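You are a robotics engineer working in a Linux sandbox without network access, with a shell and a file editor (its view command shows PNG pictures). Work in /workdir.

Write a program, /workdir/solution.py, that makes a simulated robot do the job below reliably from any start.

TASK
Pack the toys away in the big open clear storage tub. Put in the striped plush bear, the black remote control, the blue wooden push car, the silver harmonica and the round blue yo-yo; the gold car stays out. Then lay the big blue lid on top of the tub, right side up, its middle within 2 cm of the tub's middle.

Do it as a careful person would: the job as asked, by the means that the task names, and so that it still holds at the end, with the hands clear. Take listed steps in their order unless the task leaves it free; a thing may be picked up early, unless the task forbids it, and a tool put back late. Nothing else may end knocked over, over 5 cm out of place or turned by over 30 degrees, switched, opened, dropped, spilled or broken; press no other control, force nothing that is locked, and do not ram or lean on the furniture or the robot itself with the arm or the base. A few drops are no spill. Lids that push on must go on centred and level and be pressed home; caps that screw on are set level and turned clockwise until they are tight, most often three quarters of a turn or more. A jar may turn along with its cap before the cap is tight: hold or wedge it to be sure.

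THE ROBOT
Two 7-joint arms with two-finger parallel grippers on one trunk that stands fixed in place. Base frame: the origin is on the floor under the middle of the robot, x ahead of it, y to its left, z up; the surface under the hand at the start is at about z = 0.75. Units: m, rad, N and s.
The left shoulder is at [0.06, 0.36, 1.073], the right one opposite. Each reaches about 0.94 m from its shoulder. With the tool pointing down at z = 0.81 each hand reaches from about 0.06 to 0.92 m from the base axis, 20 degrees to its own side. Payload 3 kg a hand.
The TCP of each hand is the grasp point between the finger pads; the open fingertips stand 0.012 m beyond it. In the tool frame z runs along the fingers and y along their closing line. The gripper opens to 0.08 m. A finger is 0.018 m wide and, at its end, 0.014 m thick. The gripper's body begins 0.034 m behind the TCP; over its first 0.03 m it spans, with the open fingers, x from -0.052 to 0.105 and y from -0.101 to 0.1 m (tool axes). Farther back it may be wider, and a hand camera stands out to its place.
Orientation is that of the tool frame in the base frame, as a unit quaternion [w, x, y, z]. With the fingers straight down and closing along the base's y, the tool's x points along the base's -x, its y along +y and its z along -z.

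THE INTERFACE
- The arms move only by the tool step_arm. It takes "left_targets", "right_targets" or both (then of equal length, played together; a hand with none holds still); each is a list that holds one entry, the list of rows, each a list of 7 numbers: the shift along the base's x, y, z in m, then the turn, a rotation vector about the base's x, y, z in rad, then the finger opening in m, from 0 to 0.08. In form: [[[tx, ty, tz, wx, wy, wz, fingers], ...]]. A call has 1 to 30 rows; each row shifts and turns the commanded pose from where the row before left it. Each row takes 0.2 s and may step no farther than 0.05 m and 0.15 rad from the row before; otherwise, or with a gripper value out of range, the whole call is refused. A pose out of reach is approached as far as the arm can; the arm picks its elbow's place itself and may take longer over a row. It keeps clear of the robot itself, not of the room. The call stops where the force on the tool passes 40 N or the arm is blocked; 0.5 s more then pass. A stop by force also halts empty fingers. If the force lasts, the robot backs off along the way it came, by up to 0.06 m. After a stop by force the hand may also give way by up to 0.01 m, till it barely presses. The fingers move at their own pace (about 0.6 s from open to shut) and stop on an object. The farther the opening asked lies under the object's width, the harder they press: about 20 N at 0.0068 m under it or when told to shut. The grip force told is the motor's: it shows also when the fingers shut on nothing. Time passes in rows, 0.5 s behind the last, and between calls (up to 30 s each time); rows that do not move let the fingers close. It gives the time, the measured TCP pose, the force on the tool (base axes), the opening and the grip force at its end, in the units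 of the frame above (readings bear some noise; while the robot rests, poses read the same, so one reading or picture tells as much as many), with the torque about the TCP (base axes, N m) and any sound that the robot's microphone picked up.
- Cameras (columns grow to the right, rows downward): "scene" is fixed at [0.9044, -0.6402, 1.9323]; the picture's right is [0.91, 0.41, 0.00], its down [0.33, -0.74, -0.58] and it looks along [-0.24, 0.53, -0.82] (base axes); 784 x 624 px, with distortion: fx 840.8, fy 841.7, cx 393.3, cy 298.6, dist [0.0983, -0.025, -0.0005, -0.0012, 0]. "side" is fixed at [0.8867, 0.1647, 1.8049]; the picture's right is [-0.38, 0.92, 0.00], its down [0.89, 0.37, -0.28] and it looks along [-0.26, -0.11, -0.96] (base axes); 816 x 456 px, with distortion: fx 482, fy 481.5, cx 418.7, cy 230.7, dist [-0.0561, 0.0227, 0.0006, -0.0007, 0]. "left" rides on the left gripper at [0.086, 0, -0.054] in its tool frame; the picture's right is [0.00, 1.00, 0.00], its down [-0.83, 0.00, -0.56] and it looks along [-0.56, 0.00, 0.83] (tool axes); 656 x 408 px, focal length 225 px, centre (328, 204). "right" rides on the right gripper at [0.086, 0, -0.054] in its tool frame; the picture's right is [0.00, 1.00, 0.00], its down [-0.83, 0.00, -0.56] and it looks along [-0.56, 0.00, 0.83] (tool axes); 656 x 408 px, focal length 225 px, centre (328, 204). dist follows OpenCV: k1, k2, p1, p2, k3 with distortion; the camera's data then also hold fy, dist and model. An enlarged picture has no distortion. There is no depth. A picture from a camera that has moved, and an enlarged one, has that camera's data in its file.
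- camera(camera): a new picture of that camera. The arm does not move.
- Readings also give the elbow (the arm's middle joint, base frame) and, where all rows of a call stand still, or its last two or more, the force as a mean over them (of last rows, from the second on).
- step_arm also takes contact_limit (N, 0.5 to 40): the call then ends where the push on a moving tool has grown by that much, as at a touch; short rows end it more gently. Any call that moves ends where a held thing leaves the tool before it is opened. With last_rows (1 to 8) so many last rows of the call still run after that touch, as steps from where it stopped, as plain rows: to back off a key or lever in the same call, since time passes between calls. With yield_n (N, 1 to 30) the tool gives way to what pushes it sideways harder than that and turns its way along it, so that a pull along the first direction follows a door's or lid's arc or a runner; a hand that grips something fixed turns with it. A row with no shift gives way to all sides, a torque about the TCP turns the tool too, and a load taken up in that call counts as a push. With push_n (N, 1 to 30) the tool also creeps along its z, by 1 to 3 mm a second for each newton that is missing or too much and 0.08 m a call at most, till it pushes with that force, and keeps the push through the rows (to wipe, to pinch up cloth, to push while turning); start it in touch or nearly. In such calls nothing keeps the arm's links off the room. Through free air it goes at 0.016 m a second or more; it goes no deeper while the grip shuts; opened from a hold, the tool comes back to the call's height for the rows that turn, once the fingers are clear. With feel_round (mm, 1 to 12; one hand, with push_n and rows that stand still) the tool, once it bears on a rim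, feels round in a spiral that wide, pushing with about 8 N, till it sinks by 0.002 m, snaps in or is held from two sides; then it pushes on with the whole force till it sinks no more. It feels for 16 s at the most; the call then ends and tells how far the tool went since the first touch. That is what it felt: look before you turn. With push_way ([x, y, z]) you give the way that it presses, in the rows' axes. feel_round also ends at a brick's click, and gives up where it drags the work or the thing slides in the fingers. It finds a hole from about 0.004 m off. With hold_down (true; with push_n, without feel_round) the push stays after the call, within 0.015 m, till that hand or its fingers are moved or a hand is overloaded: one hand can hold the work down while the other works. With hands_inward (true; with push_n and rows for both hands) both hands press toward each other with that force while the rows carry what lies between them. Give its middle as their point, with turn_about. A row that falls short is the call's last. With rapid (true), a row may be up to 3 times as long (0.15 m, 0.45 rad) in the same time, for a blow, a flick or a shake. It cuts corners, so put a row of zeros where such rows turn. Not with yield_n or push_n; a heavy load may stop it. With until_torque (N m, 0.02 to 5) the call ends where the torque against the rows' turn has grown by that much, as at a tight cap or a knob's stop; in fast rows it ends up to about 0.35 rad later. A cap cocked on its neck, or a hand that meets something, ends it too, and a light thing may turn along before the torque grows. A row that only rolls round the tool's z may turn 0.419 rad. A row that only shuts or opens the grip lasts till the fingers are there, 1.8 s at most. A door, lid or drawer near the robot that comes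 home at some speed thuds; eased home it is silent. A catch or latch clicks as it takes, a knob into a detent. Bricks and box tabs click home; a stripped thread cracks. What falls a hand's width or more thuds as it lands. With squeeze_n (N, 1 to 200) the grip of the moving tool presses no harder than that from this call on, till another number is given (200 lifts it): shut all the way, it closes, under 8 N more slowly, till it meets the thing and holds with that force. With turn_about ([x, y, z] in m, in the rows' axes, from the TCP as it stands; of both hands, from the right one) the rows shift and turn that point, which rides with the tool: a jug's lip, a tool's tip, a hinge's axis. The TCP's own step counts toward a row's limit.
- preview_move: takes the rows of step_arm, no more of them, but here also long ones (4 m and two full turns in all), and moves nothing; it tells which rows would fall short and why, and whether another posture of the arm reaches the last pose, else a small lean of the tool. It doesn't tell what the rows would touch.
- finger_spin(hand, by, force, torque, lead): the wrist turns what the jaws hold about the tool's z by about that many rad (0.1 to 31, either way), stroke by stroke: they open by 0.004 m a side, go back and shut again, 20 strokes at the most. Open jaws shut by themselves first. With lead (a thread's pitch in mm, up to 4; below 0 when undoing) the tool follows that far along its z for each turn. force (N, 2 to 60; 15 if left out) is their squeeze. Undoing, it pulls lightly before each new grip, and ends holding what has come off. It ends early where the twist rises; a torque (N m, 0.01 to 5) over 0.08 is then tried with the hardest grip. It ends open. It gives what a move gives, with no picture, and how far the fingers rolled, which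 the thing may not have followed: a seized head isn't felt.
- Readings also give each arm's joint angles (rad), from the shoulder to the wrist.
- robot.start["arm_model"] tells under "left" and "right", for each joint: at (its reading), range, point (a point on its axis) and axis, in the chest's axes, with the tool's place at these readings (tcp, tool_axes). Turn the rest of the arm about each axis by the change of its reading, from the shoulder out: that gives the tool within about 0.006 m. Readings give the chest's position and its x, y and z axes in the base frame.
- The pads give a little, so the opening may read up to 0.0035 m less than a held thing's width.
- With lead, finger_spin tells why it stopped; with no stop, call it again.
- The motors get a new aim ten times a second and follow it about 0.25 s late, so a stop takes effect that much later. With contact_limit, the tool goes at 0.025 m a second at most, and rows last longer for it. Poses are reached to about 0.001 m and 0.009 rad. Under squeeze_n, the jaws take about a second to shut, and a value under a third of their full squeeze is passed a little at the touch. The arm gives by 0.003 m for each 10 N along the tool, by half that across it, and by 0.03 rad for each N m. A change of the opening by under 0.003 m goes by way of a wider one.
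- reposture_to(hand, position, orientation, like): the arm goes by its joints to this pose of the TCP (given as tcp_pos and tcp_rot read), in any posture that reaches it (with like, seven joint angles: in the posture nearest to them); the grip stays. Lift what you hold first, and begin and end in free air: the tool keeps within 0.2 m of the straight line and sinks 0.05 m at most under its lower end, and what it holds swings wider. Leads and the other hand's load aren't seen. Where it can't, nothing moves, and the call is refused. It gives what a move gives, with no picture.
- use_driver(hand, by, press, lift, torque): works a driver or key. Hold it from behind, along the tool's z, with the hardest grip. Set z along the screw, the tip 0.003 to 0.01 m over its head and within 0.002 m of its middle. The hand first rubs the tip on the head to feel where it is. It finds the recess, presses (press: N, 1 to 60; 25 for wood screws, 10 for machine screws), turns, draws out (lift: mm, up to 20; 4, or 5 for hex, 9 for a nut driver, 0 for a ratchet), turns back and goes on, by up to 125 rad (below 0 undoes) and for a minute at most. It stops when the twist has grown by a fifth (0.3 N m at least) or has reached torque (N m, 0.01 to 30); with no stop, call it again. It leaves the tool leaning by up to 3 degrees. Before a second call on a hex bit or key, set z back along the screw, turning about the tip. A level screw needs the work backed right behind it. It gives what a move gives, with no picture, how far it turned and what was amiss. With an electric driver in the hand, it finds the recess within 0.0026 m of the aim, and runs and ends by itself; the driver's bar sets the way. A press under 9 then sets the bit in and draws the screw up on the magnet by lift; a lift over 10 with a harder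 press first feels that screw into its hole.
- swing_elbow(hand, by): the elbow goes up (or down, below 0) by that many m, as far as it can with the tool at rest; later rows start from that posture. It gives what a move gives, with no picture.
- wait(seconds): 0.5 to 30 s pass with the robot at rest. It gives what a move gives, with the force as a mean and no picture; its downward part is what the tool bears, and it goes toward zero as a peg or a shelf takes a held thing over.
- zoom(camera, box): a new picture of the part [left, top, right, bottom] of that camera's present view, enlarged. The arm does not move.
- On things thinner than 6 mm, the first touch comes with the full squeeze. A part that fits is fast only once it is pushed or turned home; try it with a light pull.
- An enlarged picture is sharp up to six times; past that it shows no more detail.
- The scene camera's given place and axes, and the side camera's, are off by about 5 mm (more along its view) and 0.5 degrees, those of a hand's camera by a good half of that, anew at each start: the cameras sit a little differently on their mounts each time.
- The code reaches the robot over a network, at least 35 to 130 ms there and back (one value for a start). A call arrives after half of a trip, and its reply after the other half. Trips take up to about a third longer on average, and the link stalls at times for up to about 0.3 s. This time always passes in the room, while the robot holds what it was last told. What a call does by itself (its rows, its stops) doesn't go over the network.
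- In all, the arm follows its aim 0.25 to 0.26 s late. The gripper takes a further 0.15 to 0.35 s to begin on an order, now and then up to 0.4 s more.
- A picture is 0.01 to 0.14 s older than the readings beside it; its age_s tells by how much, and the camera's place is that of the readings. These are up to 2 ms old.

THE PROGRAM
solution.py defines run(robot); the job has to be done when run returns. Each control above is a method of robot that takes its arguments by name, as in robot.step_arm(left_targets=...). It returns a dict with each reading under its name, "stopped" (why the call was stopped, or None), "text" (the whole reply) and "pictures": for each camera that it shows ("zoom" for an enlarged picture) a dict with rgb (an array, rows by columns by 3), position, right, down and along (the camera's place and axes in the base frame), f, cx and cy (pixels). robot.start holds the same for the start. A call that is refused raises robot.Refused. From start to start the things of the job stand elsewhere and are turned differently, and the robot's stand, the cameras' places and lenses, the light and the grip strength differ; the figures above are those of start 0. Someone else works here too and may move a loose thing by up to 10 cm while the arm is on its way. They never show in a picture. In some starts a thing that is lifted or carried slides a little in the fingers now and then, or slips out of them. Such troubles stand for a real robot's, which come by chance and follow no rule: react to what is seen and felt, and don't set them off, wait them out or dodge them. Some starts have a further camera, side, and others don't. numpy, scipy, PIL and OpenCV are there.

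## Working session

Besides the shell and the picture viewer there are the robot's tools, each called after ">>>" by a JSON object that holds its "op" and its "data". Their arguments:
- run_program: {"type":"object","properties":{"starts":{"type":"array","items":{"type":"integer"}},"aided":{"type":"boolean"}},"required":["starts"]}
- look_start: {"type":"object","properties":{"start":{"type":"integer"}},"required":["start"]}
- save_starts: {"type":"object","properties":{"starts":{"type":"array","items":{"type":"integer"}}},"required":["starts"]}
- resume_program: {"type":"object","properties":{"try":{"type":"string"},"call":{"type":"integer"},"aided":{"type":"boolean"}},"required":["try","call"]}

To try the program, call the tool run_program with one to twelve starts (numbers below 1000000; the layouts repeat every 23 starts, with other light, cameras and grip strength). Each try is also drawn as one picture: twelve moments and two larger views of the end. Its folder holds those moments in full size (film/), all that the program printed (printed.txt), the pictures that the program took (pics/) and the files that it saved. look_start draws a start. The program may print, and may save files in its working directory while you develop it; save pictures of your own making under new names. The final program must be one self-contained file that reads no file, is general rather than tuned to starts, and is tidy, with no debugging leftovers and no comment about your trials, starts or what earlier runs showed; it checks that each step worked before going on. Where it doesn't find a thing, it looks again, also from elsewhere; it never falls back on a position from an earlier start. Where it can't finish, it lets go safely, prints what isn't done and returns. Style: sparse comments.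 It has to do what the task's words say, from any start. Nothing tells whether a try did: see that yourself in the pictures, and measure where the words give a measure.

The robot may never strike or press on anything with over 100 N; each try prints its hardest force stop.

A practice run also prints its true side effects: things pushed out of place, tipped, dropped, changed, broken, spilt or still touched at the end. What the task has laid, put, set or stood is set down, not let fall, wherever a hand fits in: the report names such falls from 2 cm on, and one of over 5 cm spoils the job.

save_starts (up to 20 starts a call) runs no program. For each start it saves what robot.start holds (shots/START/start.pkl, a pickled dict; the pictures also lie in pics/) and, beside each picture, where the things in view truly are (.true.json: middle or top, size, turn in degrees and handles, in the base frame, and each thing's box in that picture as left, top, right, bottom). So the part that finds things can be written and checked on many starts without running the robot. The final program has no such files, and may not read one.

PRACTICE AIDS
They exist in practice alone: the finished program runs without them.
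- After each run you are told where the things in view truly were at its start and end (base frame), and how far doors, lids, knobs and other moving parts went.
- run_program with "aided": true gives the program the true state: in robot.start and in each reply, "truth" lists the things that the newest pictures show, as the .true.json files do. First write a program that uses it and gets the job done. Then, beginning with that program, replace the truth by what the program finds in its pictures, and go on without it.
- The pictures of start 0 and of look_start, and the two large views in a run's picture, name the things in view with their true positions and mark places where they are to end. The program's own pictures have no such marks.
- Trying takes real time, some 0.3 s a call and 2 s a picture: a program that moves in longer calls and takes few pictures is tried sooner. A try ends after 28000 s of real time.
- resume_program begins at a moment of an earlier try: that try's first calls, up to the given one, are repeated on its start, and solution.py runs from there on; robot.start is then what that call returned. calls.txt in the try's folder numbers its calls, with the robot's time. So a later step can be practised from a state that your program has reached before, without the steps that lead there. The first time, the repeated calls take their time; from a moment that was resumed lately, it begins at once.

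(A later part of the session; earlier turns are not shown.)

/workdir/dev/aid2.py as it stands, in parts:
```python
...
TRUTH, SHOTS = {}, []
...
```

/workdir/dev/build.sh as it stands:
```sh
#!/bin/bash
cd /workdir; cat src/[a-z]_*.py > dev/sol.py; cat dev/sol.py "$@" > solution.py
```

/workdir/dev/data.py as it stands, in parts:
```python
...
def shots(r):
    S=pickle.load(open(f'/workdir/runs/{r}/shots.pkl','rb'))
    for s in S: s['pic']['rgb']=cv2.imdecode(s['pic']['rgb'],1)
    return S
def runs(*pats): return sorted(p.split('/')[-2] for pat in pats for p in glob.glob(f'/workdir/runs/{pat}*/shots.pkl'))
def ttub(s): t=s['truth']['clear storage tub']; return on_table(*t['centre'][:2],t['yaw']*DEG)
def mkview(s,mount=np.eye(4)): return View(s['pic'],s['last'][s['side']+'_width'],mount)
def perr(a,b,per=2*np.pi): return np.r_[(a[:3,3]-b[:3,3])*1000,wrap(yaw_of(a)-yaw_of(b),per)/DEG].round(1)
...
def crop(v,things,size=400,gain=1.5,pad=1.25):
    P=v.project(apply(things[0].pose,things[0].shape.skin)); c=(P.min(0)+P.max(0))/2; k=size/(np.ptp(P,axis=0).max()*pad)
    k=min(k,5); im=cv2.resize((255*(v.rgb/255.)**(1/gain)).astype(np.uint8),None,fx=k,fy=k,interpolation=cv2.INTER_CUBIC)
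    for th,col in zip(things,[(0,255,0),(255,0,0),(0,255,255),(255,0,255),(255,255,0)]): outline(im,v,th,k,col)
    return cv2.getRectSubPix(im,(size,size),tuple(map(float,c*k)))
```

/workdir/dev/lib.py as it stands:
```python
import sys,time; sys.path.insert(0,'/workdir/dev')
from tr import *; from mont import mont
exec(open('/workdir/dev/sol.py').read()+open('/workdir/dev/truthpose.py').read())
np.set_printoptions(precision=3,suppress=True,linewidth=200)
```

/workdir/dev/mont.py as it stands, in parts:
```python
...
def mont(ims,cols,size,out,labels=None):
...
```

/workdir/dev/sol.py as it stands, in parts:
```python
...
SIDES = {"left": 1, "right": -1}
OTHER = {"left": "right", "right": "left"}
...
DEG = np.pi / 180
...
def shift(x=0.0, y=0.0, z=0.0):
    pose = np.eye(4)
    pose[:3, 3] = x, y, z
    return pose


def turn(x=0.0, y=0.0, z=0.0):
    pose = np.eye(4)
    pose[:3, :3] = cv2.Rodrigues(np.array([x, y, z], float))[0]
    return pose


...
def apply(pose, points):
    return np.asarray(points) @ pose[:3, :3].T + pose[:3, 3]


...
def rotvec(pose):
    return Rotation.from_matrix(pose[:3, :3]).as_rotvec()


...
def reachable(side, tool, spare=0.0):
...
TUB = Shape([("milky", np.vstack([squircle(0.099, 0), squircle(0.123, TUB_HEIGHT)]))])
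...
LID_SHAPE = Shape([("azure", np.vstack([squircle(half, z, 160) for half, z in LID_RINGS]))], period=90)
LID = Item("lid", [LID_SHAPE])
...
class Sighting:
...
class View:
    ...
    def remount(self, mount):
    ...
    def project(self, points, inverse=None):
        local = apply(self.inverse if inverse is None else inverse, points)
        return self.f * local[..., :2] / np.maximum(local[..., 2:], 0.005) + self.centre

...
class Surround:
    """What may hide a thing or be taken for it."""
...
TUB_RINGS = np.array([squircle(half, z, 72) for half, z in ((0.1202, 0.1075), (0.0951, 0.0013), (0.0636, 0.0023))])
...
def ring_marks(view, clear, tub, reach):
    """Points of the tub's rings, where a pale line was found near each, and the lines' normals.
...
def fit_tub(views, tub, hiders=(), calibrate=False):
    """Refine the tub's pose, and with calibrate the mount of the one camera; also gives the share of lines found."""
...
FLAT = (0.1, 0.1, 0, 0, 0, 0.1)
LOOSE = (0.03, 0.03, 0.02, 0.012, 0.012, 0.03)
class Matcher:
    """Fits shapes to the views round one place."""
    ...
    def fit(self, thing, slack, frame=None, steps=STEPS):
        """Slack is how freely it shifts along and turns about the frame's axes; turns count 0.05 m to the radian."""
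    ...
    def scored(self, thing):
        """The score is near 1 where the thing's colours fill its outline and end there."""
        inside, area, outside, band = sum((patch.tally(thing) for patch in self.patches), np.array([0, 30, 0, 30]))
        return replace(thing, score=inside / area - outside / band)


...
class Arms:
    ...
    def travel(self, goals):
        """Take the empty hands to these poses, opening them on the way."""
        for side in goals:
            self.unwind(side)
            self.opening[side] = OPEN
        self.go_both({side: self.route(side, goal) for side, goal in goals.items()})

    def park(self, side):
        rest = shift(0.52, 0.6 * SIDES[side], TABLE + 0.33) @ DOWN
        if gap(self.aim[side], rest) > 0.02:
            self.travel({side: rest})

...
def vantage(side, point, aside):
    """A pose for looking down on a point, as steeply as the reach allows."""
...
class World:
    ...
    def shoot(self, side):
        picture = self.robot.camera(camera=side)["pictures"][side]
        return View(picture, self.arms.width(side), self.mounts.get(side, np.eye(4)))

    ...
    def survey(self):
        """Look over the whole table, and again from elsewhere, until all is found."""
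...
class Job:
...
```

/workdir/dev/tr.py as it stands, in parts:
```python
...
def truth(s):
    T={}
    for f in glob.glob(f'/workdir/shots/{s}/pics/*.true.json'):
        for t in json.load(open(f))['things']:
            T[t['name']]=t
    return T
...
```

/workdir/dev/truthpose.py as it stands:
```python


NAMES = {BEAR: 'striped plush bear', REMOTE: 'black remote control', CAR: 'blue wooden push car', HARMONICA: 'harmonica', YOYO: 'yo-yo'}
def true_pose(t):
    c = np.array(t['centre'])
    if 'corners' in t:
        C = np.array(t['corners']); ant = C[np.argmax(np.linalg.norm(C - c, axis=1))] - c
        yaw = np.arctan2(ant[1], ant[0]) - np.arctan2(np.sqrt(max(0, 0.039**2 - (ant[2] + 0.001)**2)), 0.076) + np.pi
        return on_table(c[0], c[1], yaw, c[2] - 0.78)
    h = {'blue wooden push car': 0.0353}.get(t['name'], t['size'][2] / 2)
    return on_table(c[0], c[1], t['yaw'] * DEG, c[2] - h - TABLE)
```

View /workdir/v/lid1.png

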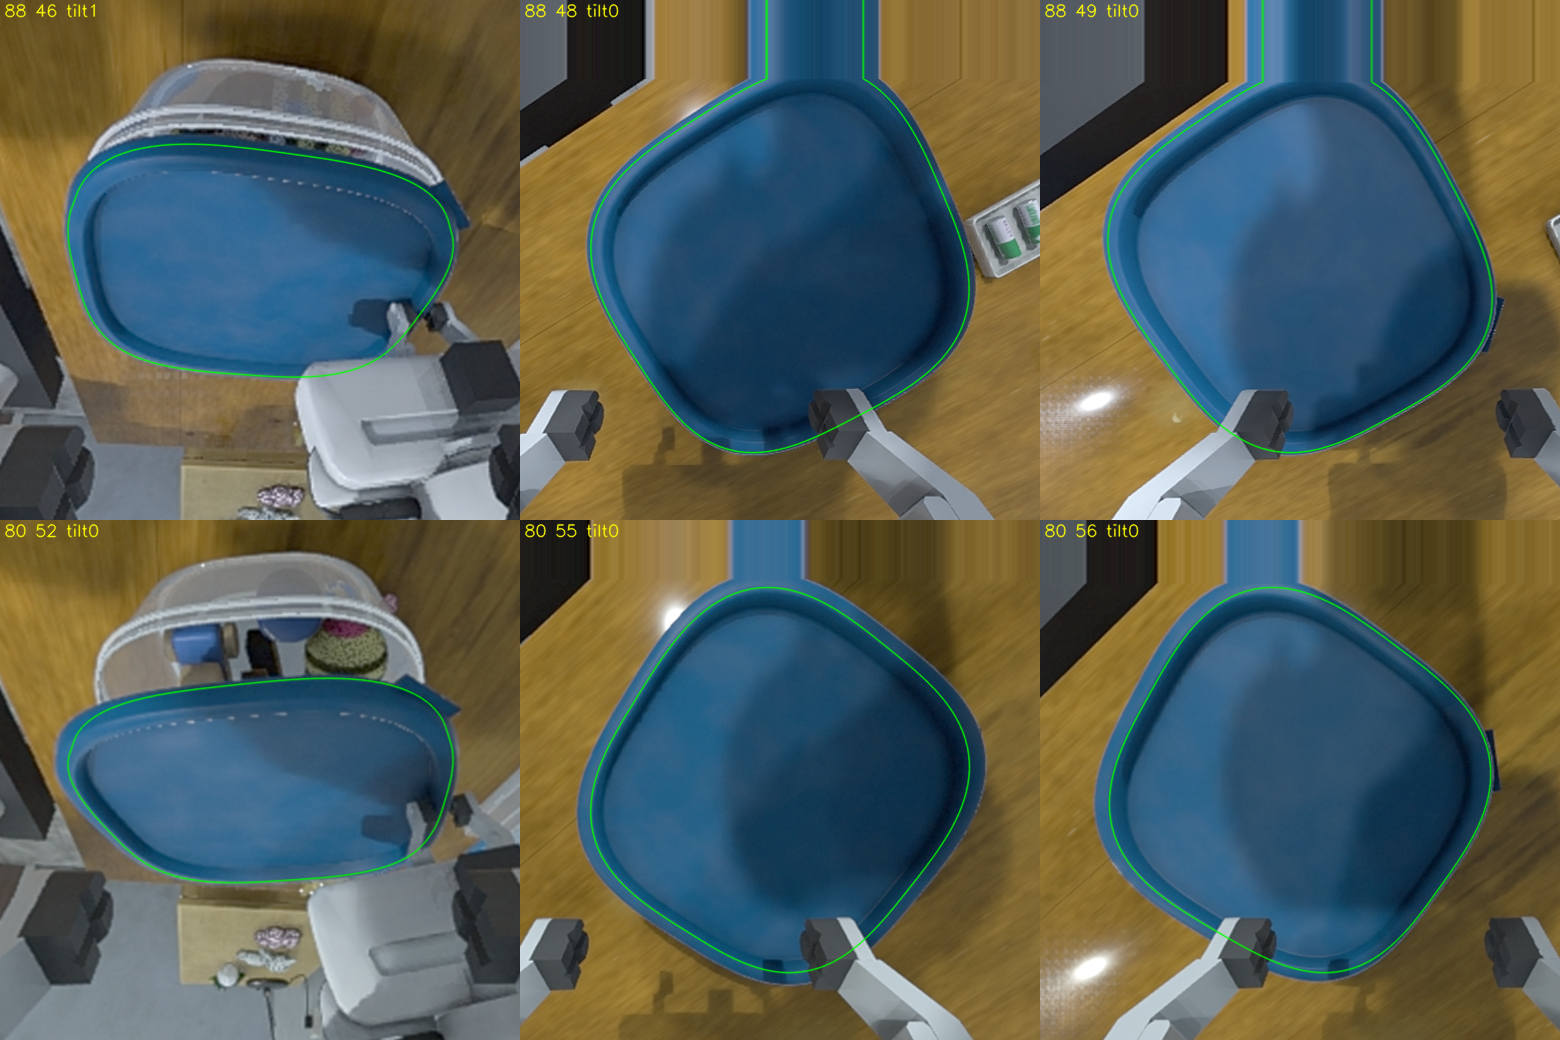

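```bash
cd /workdir; cat > /tmp/v2.py <<'E'
import sys; sys.path.insert(0,'dev')
from data import *
ims=[];lab=[]
S=shots('013_start80')
for i in (0,2,4,6,8,9):
    s=S[i]; v=mkview(s); tub=ttub(S[9])
    k=4; P=v.project(apply(tub,TUB.skin)); c=(P.min(0)+P.max(0))/2; k=520/(np.ptp(P,axis=0).max()*1.1)
    im=cv2.resize((255*(v.rgb/255.)**(1/1.3)).astype(np.uint8),None,fx=k,fy=k,interpolation=cv2.INTER_CUBIC)
    for p in v.project(apply(tub,TUB_RINGS.reshape(-1,3))): cv2.circle(im,tuple(np.rint((p+.5)*k-.5).astype(int).tolist()),1,(0,255,0),-1)
    v.remount(S[9]['mounts']['left']); pts,pix,n,f=ring_marks(v,v.clear,S[9]['tub'],0.003)
    for p in pix: cv2.circle(im,tuple(np.rint((p+.5)*k-.5).astype(int).tolist()),1,(255,0,0),-1)
    ims.append(cv2.getRectSubPix(im,(520,520),tuple(map(float,c*k)))); lab.append(i)
mont(ims,3,(520,520),'v/lid2.png',lab)
for r in runs('012','013'):
    s=pickle.load(open(f'runs/{r}/shots.pkl','rb'))[-1]
    print(r,*[(k[0],(m[:3,3]*1000).round(1),(rotvec(m)/DEG).round(2)) for k,m in sorted(s['mounts'].items())])
E
python /tmp/v2.py | sed 's/array//g'
```

```text
012_start0 ('l', ([-3.4,  2. ,  1.3]), ([ 0.5 , -0.03,  0.06])) ('r', ([ 0.6,  2.6, -1.5]), ([ 0.01,  0.21, -0.14]))
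012_start47 ('l', ([ 2.3, -2. , -2.9]), ([ 0.12, -0.07, -0.09])) ('r', ([-6.5,  2.1, -1.4]), ([0.23, 0.49, 0.07]))
012_start49 ('l', ([-0.2,  0.4, -4.4]), ([-0.03, -0.31, -0.14])) ('r', ([ 3. , -2.8, -0.2]), ([ 0.08, -0.09, -0.1 ]))
012_start53 ('l', ([-0.1,  3. , -0.1]), ([-0.04, -0.17,  0.43])) ('r', ([-2.2, -2.1,  5.8]), ([0.01, 0.23, 0.18]))
013_start71 ('l', ([3. , 0.8, 1.8]), ([-0.24,  0.17, -0.25])) ('r', ([0.2, 0.5, 0.6]), ([-0.04,  0.2 ,  0.09]))
013_start73 ('l', ([ 1.2, -0. , -5.6]), ([-0.19, -0.22, -0.08])) ('r', ([ 5.6, -1.5,  0.6]), ([ 0.08, -0.14,  0.81]))
013_start74 ('l', ([-1.1, -1.4,  0.9]), ([-0.39, -0.34, -0.26])) ('r', ([ 0.3, -0.5,  8.1]), ([ 0.13, -0.09, -0.05]))
013_start75 ('l', ([ 2.2, -3.9, -0.4]), ([-0.13,  0.3 , -0.39])) ('r', ([-1.8,  2.8,  1.7]), ([0.08, 0.27, 0.22]))
013_start77 ('l', ([-1. , -0.2, -1.7]), ([-0.28,  0.17, -0.1 ])) ('r', ([0.2, 1.2, 3.8]), ([0.12, 0.02, 0.07]))
013_start78 ('l', ([ 1.6,  2.8, -1.8]), ([-0.29,  0.36, -0.06])) ('r', ([-0.5, -1.3, -1.5]), ([-0.09,  0.48,  0.25]))
013_start79 ('l', ([-1.4,  1. ,  2.6]), ([-0.09, -0.15,  0.01])) ('r', ([-3.5,  2.2,  4.2]), ([0.19, 0.02, 0.12]))
013_start80 ('l', ([-10.2,   2.1,  -7.8]), ([0.39, 1.44, 0.48])) ('r', ([ 8.9, -3. , -3.2]), ([ 0.31, -1.5 , -0.31]))
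013_start84 ('l', ([ 0.5, -1.3, -0.9]), ([-0.09,  0.13, -0.14])) ('r', ([-4.1, -1.1,  1.1]), ([0.32, 0.07, 0.04]))
013_start85 ('l', ([-2. , -0.9, -1.1]), ([0.12, 0.06, 0.26])) ('r', ([-1.5, -3.5, -0.6]), ([-0.08,  0.2 , -0.14]))
013_start87 ('l', ([-1.2, -2. , -1.5]), ([ 0.1 ,  0.23, -0.26])) ('r', ([-1.7, -4.3,  4.1]), ([0.05, 0.41, 0.49]))
013_start88 ('l', ([-0.7, -2.3,  6.7]), ([-0.21,  0.26,  0.1 ])) ('r', ([-0.2,  0.9, -3.1]), ([ 0.03,  0.07, -0.55]))
```

View /workdir/v/lid2.png

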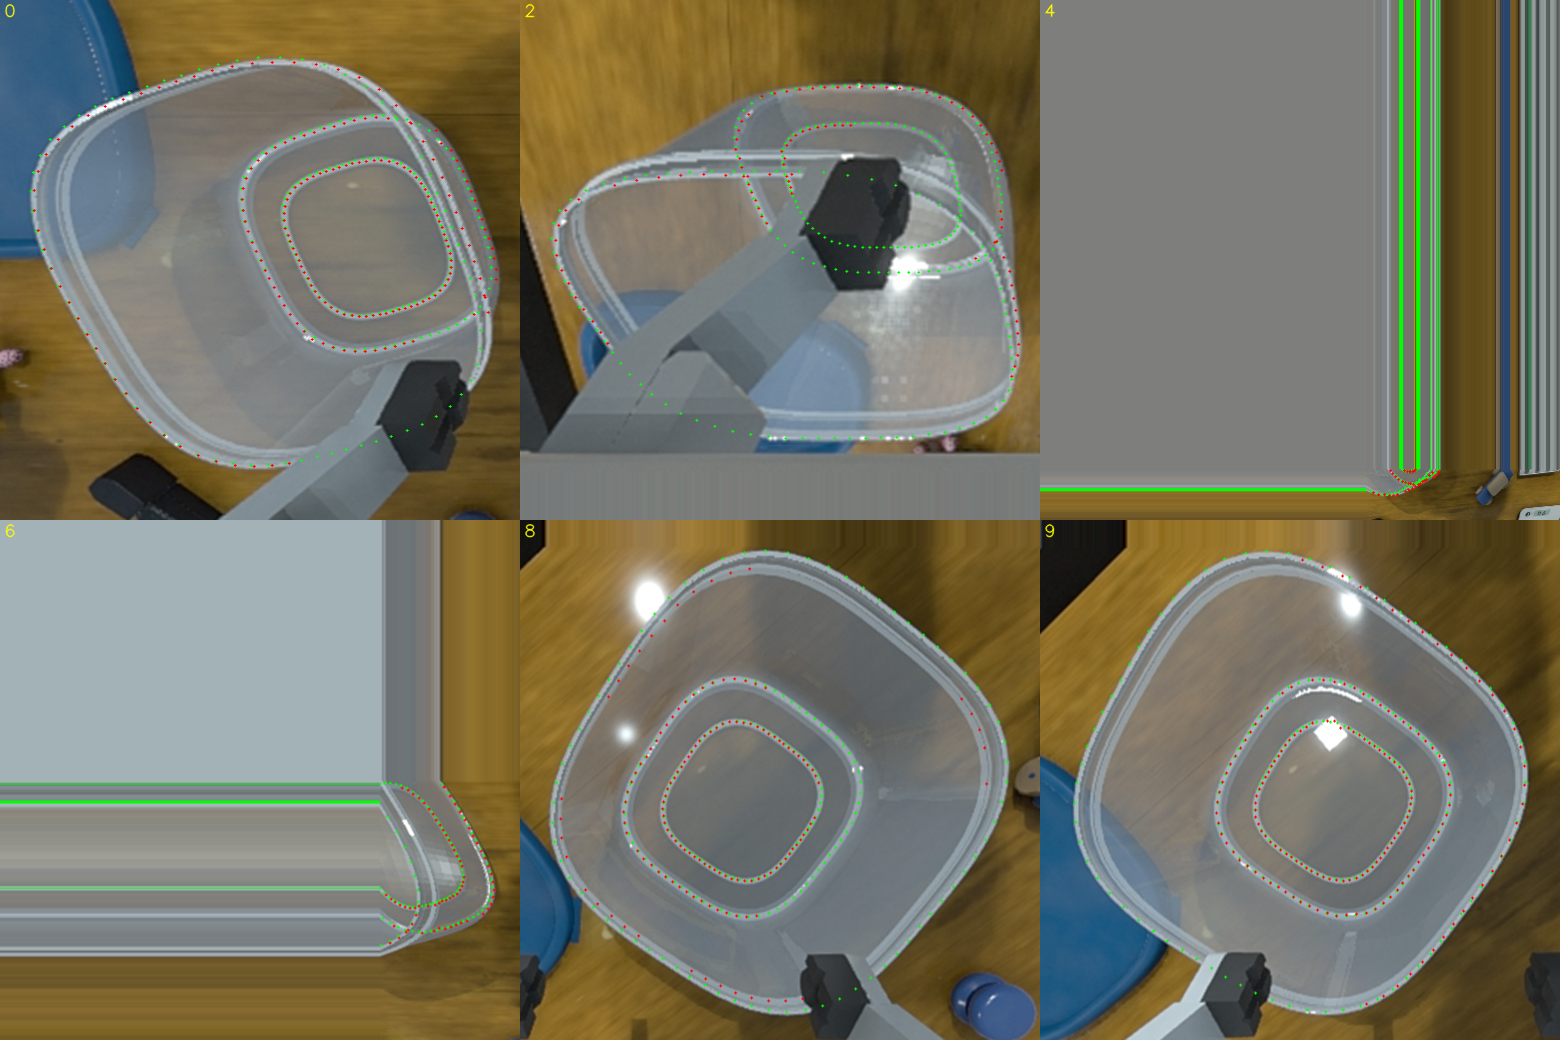

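```bash
cd /workdir; cat dev/tr.py; python - <<'E'
import sys; sys.path.insert(0,'dev')
from lib import *
for s in range(23):
    T=truth(s)
    T=T if isinstance(T,dict) else {t['name']:t for t in T}
    print(s,*['%s %.2f,%.2f'%(k,*T[n]['centre'][:2]) if n in T else k+' ?' for k,n in (('tub','clear storage tub'),('lid','blue tub lid'),('bear','striped plush bear'),('rem','black remote control'),('car','blue wooden push car'),('har','harmonica'),('yo','yo-yo'),('gold','gold toy car'))])
E
```

```text
import json,glob,pickle
def truth(s):
    T={}
    for f in glob.glob(f'/workdir/shots/{s}/pics/*.true.json'):
        for t in json.load(open(f))['things']:
            T[t['name']]=t
    return T
def start(s): return pickle.load(open(f'/workdir/shots/{s}/start.pkl','rb'))
0 tub 0.56,0.23 lid 0.42,-0.10 bear 0.68,-0.14 rem 0.77,-0.19 car 0.81,0.37 har 0.70,0.01 yo 0.77,0.21 gold 0.77,-0.34
1 tub 0.52,0.13 lid 0.38,-0.19 bear 0.61,-0.13 rem 0.82,-0.16 car 0.94,0.32 har 0.72,0.02 yo 0.90,0.17 gold 0.72,-0.43
2 tub 0.49,0.11 lid 0.37,-0.21 bear 0.60,-0.15 rem 0.70,-0.26 car 0.58,0.29 har 0.68,0.06 yo 0.67,0.16 gold ?
3 tub 0.57,0.22 lid 0.42,-0.18 bear 0.71,-0.24 rem 0.72,-0.07 car 0.86,0.32 har 0.84,-0.10 yo 0.88,0.03 gold ?
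4 tub 0.47,0.13 lid 0.40,-0.19 bear 0.64,-0.21 rem 0.86,-0.03 car 0.74,0.20 har 0.85,0.08 yo 0.71,0.04 gold ?
5 tub 0.51,0.16 lid 0.41,-0.19 bear 0.65,-0.08 rem 0.64,-0.25 car 0.78,0.27 har 0.83,0.04 yo 0.77,0.15 gold ?
6 tub 0.47,0.22 lid 0.34,-0.14 bear 0.60,-0.13 rem 0.74,-0.23 car 0.72,0.31 har 0.71,0.01 yo 0.87,0.03 gold 0.68,-0.38
7 tub 0.57,0.15 lid 0.40,-0.14 bear 0.64,-0.21 rem 0.77,-0.18 car 0.74,0.35 har 0.88,0.03 yo 0.88,0.13 gold 0.75,-0.38
8 tub 0.49,0.23 lid 0.37,-0.09 bear 0.59,-0.21 rem 0.76,-0.20 car 0.85,0.36 har 0.68,0.05 yo 0.86,0.08 gold 0.71,-0.34
9 tub 0.45,0.13 lid 0.33,-0.19 bear 0.68,-0.04 rem 0.65,-0.29 car 0.68,0.14 har 0.83,0.08 yo 0.79,0.27 gold 0.68,-0.43
10 tub 0.53,0.22 lid 0.38,-0.14 bear 0.59,-0.16 rem 0.81,-0.13 car 0.93,0.16 har 0.83,0.09 yo 0.79,0.25 gold 0.73,-0.38
11 tub 0.49,0.02 lid 0.37,-0.28 bear 0.61,-0.37 rem 0.74,-0.20 car 0.62,0.27 har 0.86,0.01 yo 0.78,0.08 gold ?
12 tub 0.56,0.30 lid 0.42,-0.04 bear 0.67,-0.04 rem 0.82,-0.05 car 0.82,0.41 har 0.73,0.12 yo 0.80,0.07 gold ?
13 tub 0.56,0.13 lid 0.39,-0.14 bear 0.61,-0.16 rem 0.77,-0.14 car 0.88,0.14 har 0.81,0.01 yo 0.86,0.27 gold 0.73,-0.38
14 tub 0.49,0.18 lid 0.37,-0.17 bear 0.61,-0.27 rem 0.69,-0.08 car 0.72,0.07 har 0.57,-0.08 yo 0.82,0.27 gold ?
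15 tub 0.53,0.23 lid 0.41,-0.09 bear 0.66,0.01 rem 0.80,-0.19 car 0.92,0.14 har 0.72,0.17 yo 0.87,-0.04 gold 0.75,-0.33
16 tub 0.56,0.19 lid 0.37,-0.23 bear 0.59,-0.16 rem 0.76,-0.26 car 0.77,0.15 har 0.77,-0.10 yo 0.90,0.03 gold ?
17 tub 0.49,0.08 lid 0.37,-0.24 bear 0.60,-0.21 rem 0.76,-0.18 car 0.72,0.20 har 0.88,-0.02 yo 0.88,0.12 gold ?
18 tub 0.47,0.12 lid 0.40,-0.19 bear 0.65,-0.15 rem 0.77,-0.35 car 0.90,0.23 har 0.88,0.05 yo 0.70,0.21 gold 0.75,-0.43
19 tub 0.45,0.13 lid 0.33,-0.19 bear 0.61,-0.28 rem 0.74,-0.23 car 0.63,0.07 har 0.62,-0.09 yo 0.85,-0.01 gold ?
20 tub 0.49,0.19 lid 0.37,-0.17 bear 0.50,-0.37 rem 0.71,-0.09 car 0.85,0.38 har 0.69,0.05 yo 0.88,0.13 gold ?
21 tub 0.54,0.14 lid 0.37,-0.23 bear 0.61,-0.20 rem 0.76,-0.23 car 0.77,0.29 har 0.57,-0.08 yo 0.87,-0.01 gold 0.71,-0.47
22 tub 0.48,0.01 lid 0.32,-0.29 bear 0.54,-0.24 rem 0.70,-0.38 car 0.64,0.30 har 0.77,-0.02 yo 0.92,-0.11 gold ?
```

```bash
cd /workdir; cat > dev/e8.py <<'E'


def _run(robot):
    job = Job(robot); w, arms = job.world, job.arms
    w.survey()
    for side in SIDES:
        arms.park(OTHER[side])
        p = w.tub[:3, 3]
        for aside in (-0.06, 0.06):
            arms.travel({side: vantage(side, p, aside)}); w.shoot(side)
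        for swing in (-60, -30, 30, 60, 110, -110):
            tool = shift(*p) @ turn(z=swing * DEG) @ shift(*-p) @ vantage(side, p, 0)
            if reachable(side, tool, 0.02):
                with suppress(Halt):
                    arms.travel({side: tool}); w.shoot(side); SHOTS[-1]['tag'] += '/swing%d' % swing
        p = w.things[LID].middle
        for aside in (-0.06, 0.06):
            with suppress(Halt):
                arms.travel({side: shift(z=-0.03) @ vantage(side, p + (0.03, 0, 0), aside)}); w.shoot(side); SHOTS[-1]['tag'] += '/lid'
E
dev/build.sh dev/truthpose.py dev/aid2.py dev/e8.py
```

```text
(no output)
```

>>> {"op": "run_program", "data": {"starts": [80,88,12,74], "aided": true}}

```text
start 80: the program ran to its end; ended at 106 s after 55 calls; force stops 0; side effects: none; picture: runs/014_start80/film.png
truly, at the start (base frame, m): striped plush bear middle [0.609, -0.372, 0.78]; clear storage tub middle [0.486, 0.017, 0.804], turned 16.0 degrees; blue wooden push car middle [0.621, 0.271, 0.785], turned -50.0 degrees; black remote control middle [0.737, -0.197, 0.765], turned 44.0 degrees; yo-yo middle [0.779, 0.081, 0.768], turned 19.0 degrees; harmonica middle [0.859, 0.01, 0.76], turned -6.0 degrees; blue tub lid middle [0.37, -0.275, 0.757], turned -90.0 degrees; front push car wheels middle [0.646, 0.242, 0.766], turned to -0.0 degrees (shut 0.0, open 360.0); rear push car wheels middle [0.596, 0.3, 0.766], turned to -0.0 degrees (shut 0.0, open 360.0); left car door middle [0.72, -0.482, 0.779], turned to 0.0 degrees (shut 0.0, open 60.0)
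truly, at the end (base frame, m): striped plush bear middle [0.609, -0.372, 0.78]; clear storage tub middle [0.486, 0.017, 0.804], turned 16.0 degrees; blue wooden push car middle [0.621, 0.271, 0.785], turned -50.0 degrees; black remote control middle [0.737, -0.197, 0.765], turned 44.0 degrees; yo-yo middle [0.779, 0.081, 0.768], turned 19.0 degrees; harmonica middle [0.859, 0.01, 0.76], turned -6.0 degrees; blue tub lid middle [0.37, -0.275, 0.757], turned -90.0 degrees; plastic cup middle [0.675, 0.62, 0.8], turned -90.0 degrees; battery middle [0.56, 0.455, 0.761], turned -3.0 degrees; battery middle [0.56, 0.42, 0.761], turned 0.0 degrees; white battery tray middle [0.56, 0.42, 0.757], turned -90.0 degrees; battery middle [0.56, 0.385, 0.761], turned 3.0 degrees; kitchen scale tare button middle [0.729, 0.42, 0.769], slid to -0.0 (shut 0.0, open 0.002); rear axle middle [0.663, -0.516, 0.765], turned to -0.0 degrees (shut 0.0, open 360.0); left car door middle [0.72, -0.482, 0.779], turned to 0.0 degrees (shut 0.0, open 60.0); surface spray bottle middle [0.875, 0.62, 0.862], turned 0.0 degrees
truly, parts that move: front push car wheels turns from 0 (shut) to 360 (open) degrees: -0 at the start, -0 to -0 on the way, -0 at the end; rear push car wheels turns from 0 (shut) to 360 (open) degrees: -0 at the start, -0 to -0 on the way, -0 at the end; left car door turns from 0 (shut) to 60 (open) degrees: 0 at the start, 0 to 0 on the way, 0 at the end; kitchen scale tare button slides from 0 (shut) to 2 (open) mm: -0 at the start, -0 to -0 on the way, -0 at the end; rear axle turns from 0 (shut) to 360 (open) degrees: -0 at the start, -0 to -0 on the way, -0 at the end; orange forward key slides from 0 (shut) to 2 (open) mm: -0 at the start, -0 to -0 on the way, -0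 at the end; clear pencil case lid turns from 0 (shut) to 110 (open) degrees: 134.7 at the start, 134.7 to 134.7 on the way, 134.7 at the end; right car door turns from 0 (shut) to 60 (open) degrees: 0 at the start, 0 to 0 on the way, 0 at the end

start 88: the program ran to its end; ended at 106 s after 55 calls; force stops 0; side effects: none; picture: runs/014_start88/film.png
truly, at the start (base frame, m): striped plush bear middle [0.609, -0.276, 0.78]; clear storage tub middle [0.454, 0.13, 0.804], turned -90.0 degrees; blue wooden push car middle [0.626, 0.071, 0.785], turned -108.0 degrees; black remote control middle [0.743, -0.233, 0.765], turned -60.0 degrees; yo-yo middle [0.855, -0.012, 0.768], turned 80.0 degrees; harmonica middle [0.622, -0.091, 0.76], turned 54.0 degrees; blue tub lid middle [0.334, -0.19, 0.757], turned -90.0 degrees; rear push car wheels middle [0.638, 0.107, 0.766], turned to 0.0 degrees (shut 0.0, open 360.0); front push car wheels middle [0.614, 0.035, 0.766], turned to 0.0 degrees (shut 0.0, open 360.0); battery middle [0.56, 0.385, 0.761], turned 3.0 degrees; battery middle [0.56, 0.42, 0.761], turned 0.0 degrees; white battery tray middle [0.56, 0.42, 0.757], turned -90.0 degrees; battery middle [0.56, 0.455, 0.761], turned -3.0 degrees; kitchen scale tare button middle [0.729, 0.42, 0.769], slid to -0.0 (shut 0.0, open 0.002); orange forward key middle [0.712, -0.213, 0.767], slid to -0.0 (shut 0.0, open 0.002); left car door middle [0.685, -0.398, 0.779], turned to 0.0 degrees (shut 0.0, open 60.0)
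truly, at the end (base frame, m): striped plush bear middle [0.609, -0.276, 0.78]; clear storage tub middle [0.454, 0.13, 0.804], turned -90.0 degrees; blue wooden push car middle [0.626, 0.071, 0.785], turned -108.0 degrees; black remote control middle [0.743, -0.233, 0.765], turned -60.0 degrees; yo-yo middle [0.855, -0.012, 0.768], turned 80.0 degrees; harmonica middle [0.622, -0.091, 0.76], turned 54.0 degrees; blue tub lid middle [0.334, -0.19, 0.757], turned -90.0 degrees; sponge middle [0.55, 0.595, 0.766]; plastic cup middle [0.675, 0.62, 0.8], turned -90.0 degrees; front push car wheels middle [0.614, 0.035, 0.766], turned to 0.0 degrees (shut 0.0, open 360.0); battery middle [0.56, 0.455, 0.761], turned -3.0 degrees; surface spray bottle trigger middle [0.844, 0.62, 0.93], turned to -0.0 degrees (shut 0.0, open 20.0); battery middle [0.56, 0.42, 0.761], turned 0.0 degrees; white battery tray middle [0.56, 0.42, 0.757], turned -90.0 degrees; rear push car wheels middle [0.638, 0.107, 0.766], turned to 0.0 degrees (shut 0.0, open 360.0); battery middle [0.56, 0.385, 0.761], turned 3.0 degrees
truly, parts that move: rear push car wheels turns from 0 (shut) to 360 (open) degrees: 0 at the start, 0 to 0 on the way, 0 at the end; front push car wheels turns from 0 (shut) to 360 (open) degrees: 0 at the start, 0 to 0 on the way, 0 at the end; kitchen scale tare button slides from 0 (shut) to 2 (open) mm: -0 at the start, -0 to -0 on the way, -0 at the end; orange forward key slides from 0 (shut) to 2 (open) mm: -0 at the start, -0 to -0 on the way, -0 at the end; left car door turns from 0 (shut) to 60 (open) degrees: 0 at the start, 0 to 0 on the way, 0 at the end; rear axle turns from 0 (shut) to 360 (open) degrees: -0 at the start, -0 to -0 on the way, -0 at the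 end; black reverse key slides from 0 (shut) to 2 (open) mm: -0 at the start, -0 to -0 on the way, -0 at the end; left front wheel turns from 0 (shut) to 360 (open) degrees: 0 at the start, 0 to 0 on the way, 0 at the end

start 12: the program ran to its end; ended at 83 s after 45 calls; force stops 0; side effects: none; picture: runs/014_start12/film.png
truly, at the start (base frame, m): striped plush bear middle [0.666, -0.042, 0.78]; clear storage tub middle [0.565, 0.298, 0.804], turned -88.0 degrees; blue wooden push car middle [0.823, 0.409, 0.785], turned 92.0 degrees; black remote control middle [0.823, -0.047, 0.765], turned -55.0 degrees; yo-yo middle [0.803, 0.07, 0.768], turned 51.0 degrees; harmonica middle [0.731, 0.117, 0.76], turned -88.0 degrees; blue tub lid middle [0.42, -0.037, 0.757], turned -90.0 degrees; battery middle [0.61, 0.485, 0.761], turned 3.0 degrees; battery middle [0.61, 0.52, 0.761], turned 0.0 degrees; white battery tray middle [0.61, 0.52, 0.757], turned -90.0 degrees; battery middle [0.61, 0.555, 0.761], turned -3.0 degrees; kitchen scale tare button middle [0.779, 0.52, 0.769], slid to -0.0 (shut 0.0, open 0.002)
truly, at the end (base frame, m): striped plush bear middle [0.666, -0.042, 0.78]; clear storage tub middle [0.565, 0.298, 0.804], turned -88.0 degrees; blue wooden push car middle [0.823, 0.409, 0.785], turned 92.0 degrees; black remote control middle [0.823, -0.047, 0.765], turned -55.0 degrees; yo-yo middle [0.803, 0.07, 0.768], turned 51.0 degrees; harmonica middle [0.731, 0.117, 0.76], turned -88.0 degrees; blue tub lid middle [0.42, -0.037, 0.757], turned -90.0 degrees; battery middle [0.61, 0.555, 0.761], turned -3.0 degrees; sponge middle [0.6, 0.695, 0.766]; battery middle [0.61, 0.52, 0.761], turned 0.0 degrees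; white battery tray middle [0.61, 0.52, 0.757], turned -90.0 degrees; battery middle [0.61, 0.485, 0.761], turned 3.0 degrees; plastic cup middle [0.725, 0.72, 0.8], turned -90.0 degrees; orange forward key middle [0.791, -0.029, 0.767], slid to -0.0 (shut 0.0, open 0.002); black reverse key middle [0.81, -0.053, 0.766], slid to -0.0 (shut 0.0, open 0.002); kitchen scale tare button middle [0.779, 0.52, 0.769], slid to -0.0 (shut 0.0, open 0.002)
truly, parts that move: kitchen scale tare button slides from 0 (shut) to 2 (open) mm: -0 at the start, -0 to -0 on the way, -0 at the end; rear axle turns from 0 (shut) to 360 (open) degrees: -0 at the start, -0 to -0 on the way, -0 at the end; left car door turns from 0 (shut) to 60 (open) degrees: 0 at the start, 0 to 0 on the way, 0 at the end; left front wheel turns from 0 (shut) to 360 (open) degrees: 0 at the start, 0 to 0 on the way, 0 at the end; right car door turns from 0 (shut) to 60 (open) degrees: 0 at the start, 0 to 0 on the way, 0 at the end; rear push car wheels turns from 0 (shut) to 360 (open) degrees: 0 at the start, 0 to 0 on the way, 0 at the end; right front wheel turns from 0 (shut) to 360 (open) degrees: 0 at the start, 0 to 0 on the way, 0 at the end; black reverse key slides from 0 (shut) to 2 (open) mm: -0 at the start, -0 to -0 on the way, -0 at the end

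start 74: the program ran to its end; ended at 103 s after 53 calls; force stops 0; side effects: none; picture: runs/014_start74/film.png
truly, at the start (base frame, m): striped plush bear middle [0.647, -0.083, 0.78]; clear storage tub middle [0.513, 0.163, 0.804], turned -4.0 degrees; blue wooden push car middle [0.777, 0.265, 0.785], turned -119.0 degrees; black remote control middle [0.643, -0.251, 0.765], turned -85.0 degrees; yo-yo middle [0.774, 0.149, 0.768], turned 30.0 degrees; harmonica middle [0.83, 0.037, 0.76], turned -58.0 degrees; blue tub lid middle [0.414, -0.19, 0.757], turned -90.0 degrees; orange forward key middle [0.625, -0.22, 0.767], slid to -0.0 (shut 0.0, open 0.002); battery middle [0.56, 0.385, 0.761], turned 3.0 degrees; left car door middle [0.765, -0.398, 0.779], turned to 0.0 degrees (shut 0.0, open 60.0); clear pencil case middle [0.867, -0.186, 0.76], turned -90.0 degrees; clear pencil case lid middle [0.931, -0.186, 0.791], turned to 134.7 degrees (shut 0.0, open 110.0); battery middle [0.56, 0.42, 0.761], turned 0.0 degrees; white battery tray middle [0.56, 0.42, 0.757], turned -90.0 degrees; gold toy car middle [0.76, -0.431, 0.781], turned -89.0 degrees; rear axle middle [0.708, -0.432, 0.765], turned to -0.0 degrees (shut 0.0, open 360.0)
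truly, at the end (base frame, m): striped plush bear middle [0.647, -0.083, 0.78]; clear storage tub middle [0.513, 0.163, 0.804], turned -4.0 degrees; blue wooden push car middle [0.777, 0.265, 0.785], turned -119.0 degrees; black remote control middle [0.643, -0.251, 0.765], turned -85.0 degrees; yo-yo middle [0.774, 0.149, 0.768], turned 30.0 degrees; harmonica middle [0.83, 0.037, 0.76], turned -58.0 degrees; blue tub lid middle [0.414, -0.19, 0.757], turned -90.0 degrees; orange forward key middle [0.625, -0.22, 0.767], slid to -0.0 (shut 0.0, open 0.002); black reverse key middle [0.629, -0.25, 0.766], slid to -0.0 (shut 0.0, open 0.002); sponge middle [0.55, 0.595, 0.766]; plastic cup middle [0.675, 0.62, 0.8], turned -90.0 degrees; battery middle [0.56, 0.455, 0.761], turned -3.0 degrees; battery middle [0.56, 0.42, 0.761], turned 0.0 degrees; white battery tray middle [0.56, 0.42, 0.757], turned -90.0 degrees; battery middle [0.56, 0.385, 0.761], turned 3.0 degrees; kitchen scale tare button middle [0.729, 0.42, 0.769], slid to -0.0 (shut 0.0, open 0.002)
truly, parts that move: orange forward key slides from 0 (shut) to 2 (open) mm: -0 at the start, -0 to -0 on the way, -0 at the end; left car door turns from 0 (shut) to 60 (open) degrees: 0 at the start, 0 to 0 on the way, 0 at the end; clear pencil case lid turns from 0 (shut) to 110 (open) degrees: 134.7 at the start, 134.7 to 134.7 on the way, 134.7 at the end; rear axle turns from 0 (shut) to 360 (open) degrees: -0 at the start, -0 to -0 on the way, -0 at the end; front push car wheels turns from 0 (shut) to 360 (open) degrees: 0 at the start, 0 to 0 on the way, 0 at the end; kitchen scale tare button slides from 0 (shut) to 2 (open) mm: -0 at the start, -0 to -0 on the way, -0 at the end; black reverse key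 slides from 0 (shut) to 2 (open) mm: -0 at the start, -0 to -0 on the way, -0 at the end; rear push car wheels turns from 0 (shut) to 360 (open) degrees: 0 at the start, 0 to 0 on the way, 0 at the end
```

```bash
cd /workdir; cat > /tmp/c1.py <<'E'
import sys; sys.path.insert(0,'dev')
from data import *
def fit2(views, tub, fixed=False, reaches=(0.01, 0.007, 0.004, 0.003)):
    slack = np.array(([1e-4,1e-4,.005] if fixed else [0.01, 0.01, 0.1]) + ([0.003] * 3 + [0.3 * DEG] * 3) * 2)
    state = np.zeros(len(slack))
    for v in views: v.remount(np.eye(4))
    def poses(state):
        s = state * slack
        return shift(*s[:2]) @ tub @ turn(z=s[2]), {side: shift(*o[:3]) @ turn(*o[3:]) for side,o in zip(SIDES,s[3:].reshape(-1,6))}
    def errors(state):
        pose, m = poses(state)
        misses = [((view.project(apply(pose, points), np.linalg.inv(view.given @ m[view.side])) - pixels) * normals).sum(1) for view, (points, pixels, normals, _) in zip(views, marks)]
        return np.concatenate(misses + [0.3 * state] * 4)
    for reach in reaches:
        marks = [ring_marks(view, view.clear, poses(state)[0], reach) for view in views]
        r = least_squares(errors, state, loss="cauchy", f_scale=200 * reach); state=r.x
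        for view in views: view.remount(poses(state)[1][view.side])
    return *poses(state), np.median(np.abs(r.fun))
def mv(m): return np.r_[m[:3,3]*1000,rotvec(m)/DEG].round(2)
if __name__=='__main__':
  M={}
  for r in runs('014'):
    S=shots(r); V=[]
    for s in S: v=mkview(s); v.side=s['side']; v.tag=s['tag']; V.append(v)
    tub=ttub(S[-1])
    sur=[v for v in V if 'survey' in v.tag]; pair=[v for v in V if v.tag.endswith('_run')]; sw=[v for v in V if 'swing' in v.tag]
    print(r,[v.side[0]+v.tag.split('swing')[1] for v in sw],len(pair))
    t0,m0,e=fit2(pair+sw,tub); M[r]=(t0,m0)
    print('  all   ',perr(t0,tub,np.pi/2),mv(m0['left']),mv(m0['right']),round(e,2))
    for name,vs in (('pair',pair),('pair+sur',pair+sur),('sur',sur),('sw30',[v for v in sw if '30' in v.tag]),('sw60',[v for v in sw if '60' in v.tag])):
        for v in V: v.remount(np.eye(4))
        g=fit_tub(sur,tub)[0]
        t,m,e=fit2(vs,g)
        print('  %-8s'%name,perr(t,t0,np.pi/2),mv(m['left'])-mv(m0['left']),mv(m['right'])-mv(m0['right']),round(e,2))
  pickle.dump(M,open('dev/m14.pkl','wb'))
E
python /tmp/c1.py
```

```text
014_start12 ['l-60', 'l-30', 'l30', 'l60', 'l-110', 'r-30', 'r30'] 4
  all    [-0.5 -0.1  0.   0.3] [-1.27 -3.66 -0.08 -0.25  0.32 -0.05] [-0.47  3.3  -0.69  0.52 -0.13  0.04] 0.11
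  pair     [ 1.5  0.1  0.  -0. ] [ 0.51  1.23  0.05 -0.05 -0.02 -0.01] [-1.1  -0.99  0.57 -0.28  0.02 -0.02] 0.09
  pair+sur [-0.1 -0.1  0.  -0. ] [-0.23  0.81  0.09  0.15  0.02  0.04] [ 0.72 -1.74 -0.08 -0.25 -0.1   0.03] 0.12
  sur      [-0.3 -0.2  0.  -0.1] [-0.54  1.21  0.28  0.23  0.04  0.04] [ 0.79 -3.14  0.18 -0.33 -0.08  0.11] 0.12
  sw30     [-0.  -0.   0.  -0.1] [ 0.29 -0.34  0.05 -0.05 -0.06  0.05] [-0.43  3.81  0.21  0.59  0.07 -0.07] 0.12
  sw60     [ 0.1  0.   0.  -0.1] [ 0.4   0.47  0.12  0.08 -0.08  0.08] [ 0.47 -3.3   0.69 -0.52  0.13 -0.04] 0.08
014_start74 ['l-60', 'l-30', 'l30', 'l60', 'l-110', 'r-60', 'r-30', 'r30', 'r60', 'r110'] 4
  all    [0.1 0.3 0.  0.3] [-1.84 -1.64  0.4  -0.53 -0.17 -0.29] [ 0.39  0.33  6.56  0.18 -0.16 -0.19] 0.16
  pair     [1.1 0.4 0.  0. ] [ 0.55  0.9   0.23 -0.03  0.02  0.01] [-0.39  0.01  0.35 -0.17 -0.01  0.02] 0.11
  pair+sur [-0.5  0.1  0.  -0.1] [ 0.04  0.52  0.24  0.17 -0.05  0.04] [ 1.23 -0.34  0.04  0.   -0.12 -0.01] 0.16
  sur      [-0.5 -0.   0.  -0.2] [ 0.86  0.03  0.61  0.1  -0.18  0.01] [-0.25 -0.21  0.98  0.03  0.05 -0.01] 0.16
  sw30     [-0.  -0.   0.  -0.2] [ 0.13 -0.27 -0.13 -0.06 -0.06  0.22] [ 1.03 -0.17 -0.06  0.   -0.22  0.14] 0.11
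  sw60     [ 0.   0.1  0.  -0.1] [ 0.36  0.41 -0.08  0.08 -0.06  0.13] [ 0.26  0.71  0.1   0.1  -0.06  0.09] 0.15
014_start80 ['l-60', 'l-30', 'l30', 'l60', 'l-110', 'r-60', 'r-30', 'r30', 'r60', 'r110'] 4
  all    [-0.2 -0.   0.  -0.2] [ 0.55 -1.74 -0.98 -0.15 -0.07  0.17] [-0.61 -3.91  2.64 -0.04 -0.23 -0.16] 0.17
  pair     [ 1.9  0.5  0.  -0. ] [ 1.59  0.62 -0.05 -0.07 -0.03  0.01] [-1.07  1.59  0.03 -0.09  0.03  0.03] 0.09
  pair+sur [-0.2  0.1  0.  -0. ] [-0.33 -0.22 -0.07  0.04  0.03 -0.04] [ 0.6   0.89 -0.02  0.14 -0.07  0.  ] 0.15
  sur      [-0.8 -0.3  0.  -0.6] [-10.87   2.86  -6.25   0.37   1.45   0.3 ] [ 9.65  1.39 -6.03  0.29 -1.32 -0.09] 0.37
  sw30     [0.1 0.  0.  0.1] [-0.85 -0.69  0.   -0.11  0.17 -0.07] [ 0.58 -0.38 -0.14 -0.08 -0.07 -0.18] 0.15
  sw60     [-0.   0.   0.   0.2] [-0.31  0.34 -0.02  0.    0.08 -0.19] [ 0.11  0.17  0.14  0.03  0.01 -0.18] 0.19
014_start88 ['l-60', 'l-30', 'l30', 'l60', 'l110', 'l-110', 'r-60', 'r-30', 'r30', 'r60', 'r110'] 4
  all    [-0.5  0.4  0.   0. ] [-0.22 -1.84  6.9  -0.18  0.17  0.05] [ 1.33  1.3  -4.61  0.15 -0.23 -0.2 ] 0.15
  pair     [ 1.3 -0.9  0.   0. ] [ 0.02  1.12  0.22 -0.07 -0.04 -0.01] [-1.77 -0.54  0.16 -0.11  0.   -0.02] 0.1
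  pair+sur [-0.   0.2  0.  -0.1] [-0.24 -0.51  0.07 -0.05  0.07  0.05] [-0.22 -0.21  0.22 -0.05  0.02  0.09] 0.14
  sur      [-0.2 -0.2  0.  -0.2] [-0.48 -0.67 -0.14 -0.04  0.09  0.02] [-1.36  0.03  2.21 -0.05  0.24  0.05] 0.14
  sw30     [-0.2 -0.1  0.  -0. ] [-0.46 -0.8  -0.15 -0.14  0.06  0.02] [ 0.31 -0.15 -0.04  0.   -0.07  0.08] 0.13
  sw60     [ 0.1  0.   0.  -0. ] [-0.04  0.07 -0.12 -0.02  0.    0.01] [-0.23  0.1  -0.13 -0.02  0.05  0.07] 0.11
```

```bash
cd /workdir; cat > /tmp/c2.py <<'E'
import sys; sys.path.insert(0,'dev')
from data import *
M=pickle.load(open('dev/m14.pkl','rb'))
ims=[];lab=[]
for r in runs('014'):
    S=shots(r); t=S[-1]['truth']['blue tub lid']; th=Sighting(LID_SHAPE,true_pose(t))
    V=[mkview(s,M[r][1][s['side']]) for s in S if s['tag'].endswith('lid')]
    for v in V+[mkview(s,M[r][1][s['side']]) for s in S[:4]]:
        m=Matcher([v],th,Surround([Sighting(TUB,M[r][0])]))
        if not m.patches: continue
        f=m.scored(m.fit(th,FLAT)); g=m.scored(m.fit(th,LOOSE))
        print(r,perr(f.pose,th.pose),round(f.score,2),perr(g.pose,th.pose),round(g.tilt/DEG,1),round(m.whole,2))
    for v in (V[0],V[2],V[3]): ims.append(crop(v,[th],size=500,pad=1.15)); lab.append(r[-2:])
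mont(ims[3:9],3,(500,500),'v/lid3.png',lab[3:9])
E
python /tmp/c2.py
```

```text
014_start12 [ 0.   0.   0.  -2.3] 0.87 [ 0.  -0.1  5.2  0. ] 0.6 1.0
014_start12 [-1.5  0.   0.   1.1] 0.87 [2.2 0.7 4.5 0. ] 0.9 1.0
014_start12 [-0.8 -0.7  0.   4.3] 0.75 [ 1.5 -0.   6.8  0.3] 0.3 0.97
014_start12 [ 0.  -2.3  0.   0. ] 0.86 [ 0.   1.4  6.  -0. ] 0.6 1.0
014_start12 [-1.5 -0.7  0.   0. ] 0.92 [-0.7  2.9  3.  -0. ] 0.6 1.0
014_start12 [-3.   2.2  0.  -0.8] 0.9 [-0.8 -3.8  6.8  0. ] 0.6 1.0
014_start12 [-2.3  0.   0.   0.6] 0.91 [-3.  -0.1  0.   0.6] 0.6 0.78
014_start12 [-0.7 -1.5  0.  -0.6] 0.92 [ 0.6 -2.2  1.4 -0.3] 0.6 0.85
014_start74 [0.  2.3 0.  1.4] 0.79 [0.  0.  4.5 0. ] 0.3 1.0
014_start74 [-1.5  1.5  0.   0.6] 0.85 [2.2 0.7 4.5 0.3] 0.9 1.0
014_start74 [-2.3  0.1  0.   0.3] 0.77 [ 1.5 -0.7  5.2  0.6] 0.3 1.0
014_start74 [-1.5 -1.5  0.   0.6] 0.83 [0.  0.7 5.3 0. ] 0.4 1.0
014_start74 [0.  3.  0.  0.6] 0.91 [ 0.1  4.4  3.  -0.3] 0.8 0.69
014_start74 [ 0.   0.   0.  -2.3] 0.88 [ 0.  -0.   6.  -0.3] 0.3 1.0
014_start74 [0.  1.5 0.  3.4] 0.91 [0.7 3.8 2.2 0.3] 0.6 0.19
014_start74 [-2.2 -0.8  0.  -0. ] 0.75 [ 2.9 -3.   3.   0. ] 1.1 0.98
014_start80 [-0.7  2.3  0.   0.6] 0.89 [-0.7  0.8  5.3  0.3] 0.6 1.0
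014_start80 [0.  3.  0.  0.6] 0.9 [0.7 2.3 5.3 0.8] 0.3 1.0
014_start80 [-1.5  0.   0.   1.5] 0.86 [ 0.1 -0.1  5.2  0.3] 0.8 1.0
014_start80 [-1.5 -1.5  0.   2.3] 0.86 [0.  0.  5.2 0. ] 0.0 1.0
014_start80 [0.  4.5 0.  2. ] 0.91 [0.  6.1 0.  1.1] 1.2 0.23
014_start80 [-1.5  0.   0.   1.1] 0.9 [0.1 0.  6.  0.3] 0.6 1.0
014_start80 [ 0.  -2.3  0.   3.5] 0.75 [-0.   0.2  0.   1.1] 1.7 0.04
014_start80 [-0.7 -0.7  0.  -4. ] 0.82 [ 4.5 -2.3  6.  -0.3] 0.3 0.82
014_start88 [-2.2  2.2  0.   1.9] 0.83 [-1.5  0.   6.   0.6] 0.0 1.0
014_start88 [-3.   1.5  0.   1.7] 0.84 [-0.   0.1  6.   1.1] 0.6 1.0
014_start88 [-3.   0.   0.   2.3] 0.78 [ 0.  -0.1  6.   0.6] 0.6 0.96
014_start88 [-3.   0.   0.   3.4] 0.86 [-0.   0.8  6.7 -0. ] 0.9 1.0
014_start88 [0.7 5.2 0.  4.9] 0.9 [-0.   5.9  6.  -1.1] 0.6 0.46
014_start88 [-3.7  0.   0.   1.1] 0.82 [ 0.  -0.7  6.7  0. ] 0.0 1.0
014_start88 [-9.7 -9.   0.   0.3] 0.82 [-3.3  2.1  0.   2.3] 2.6 0.14
014_start88 [-0.7 -2.3  0.  -0.9] 0.79 [ 2.8 -3.   3.7 -0.3] 0.9 1.0
```

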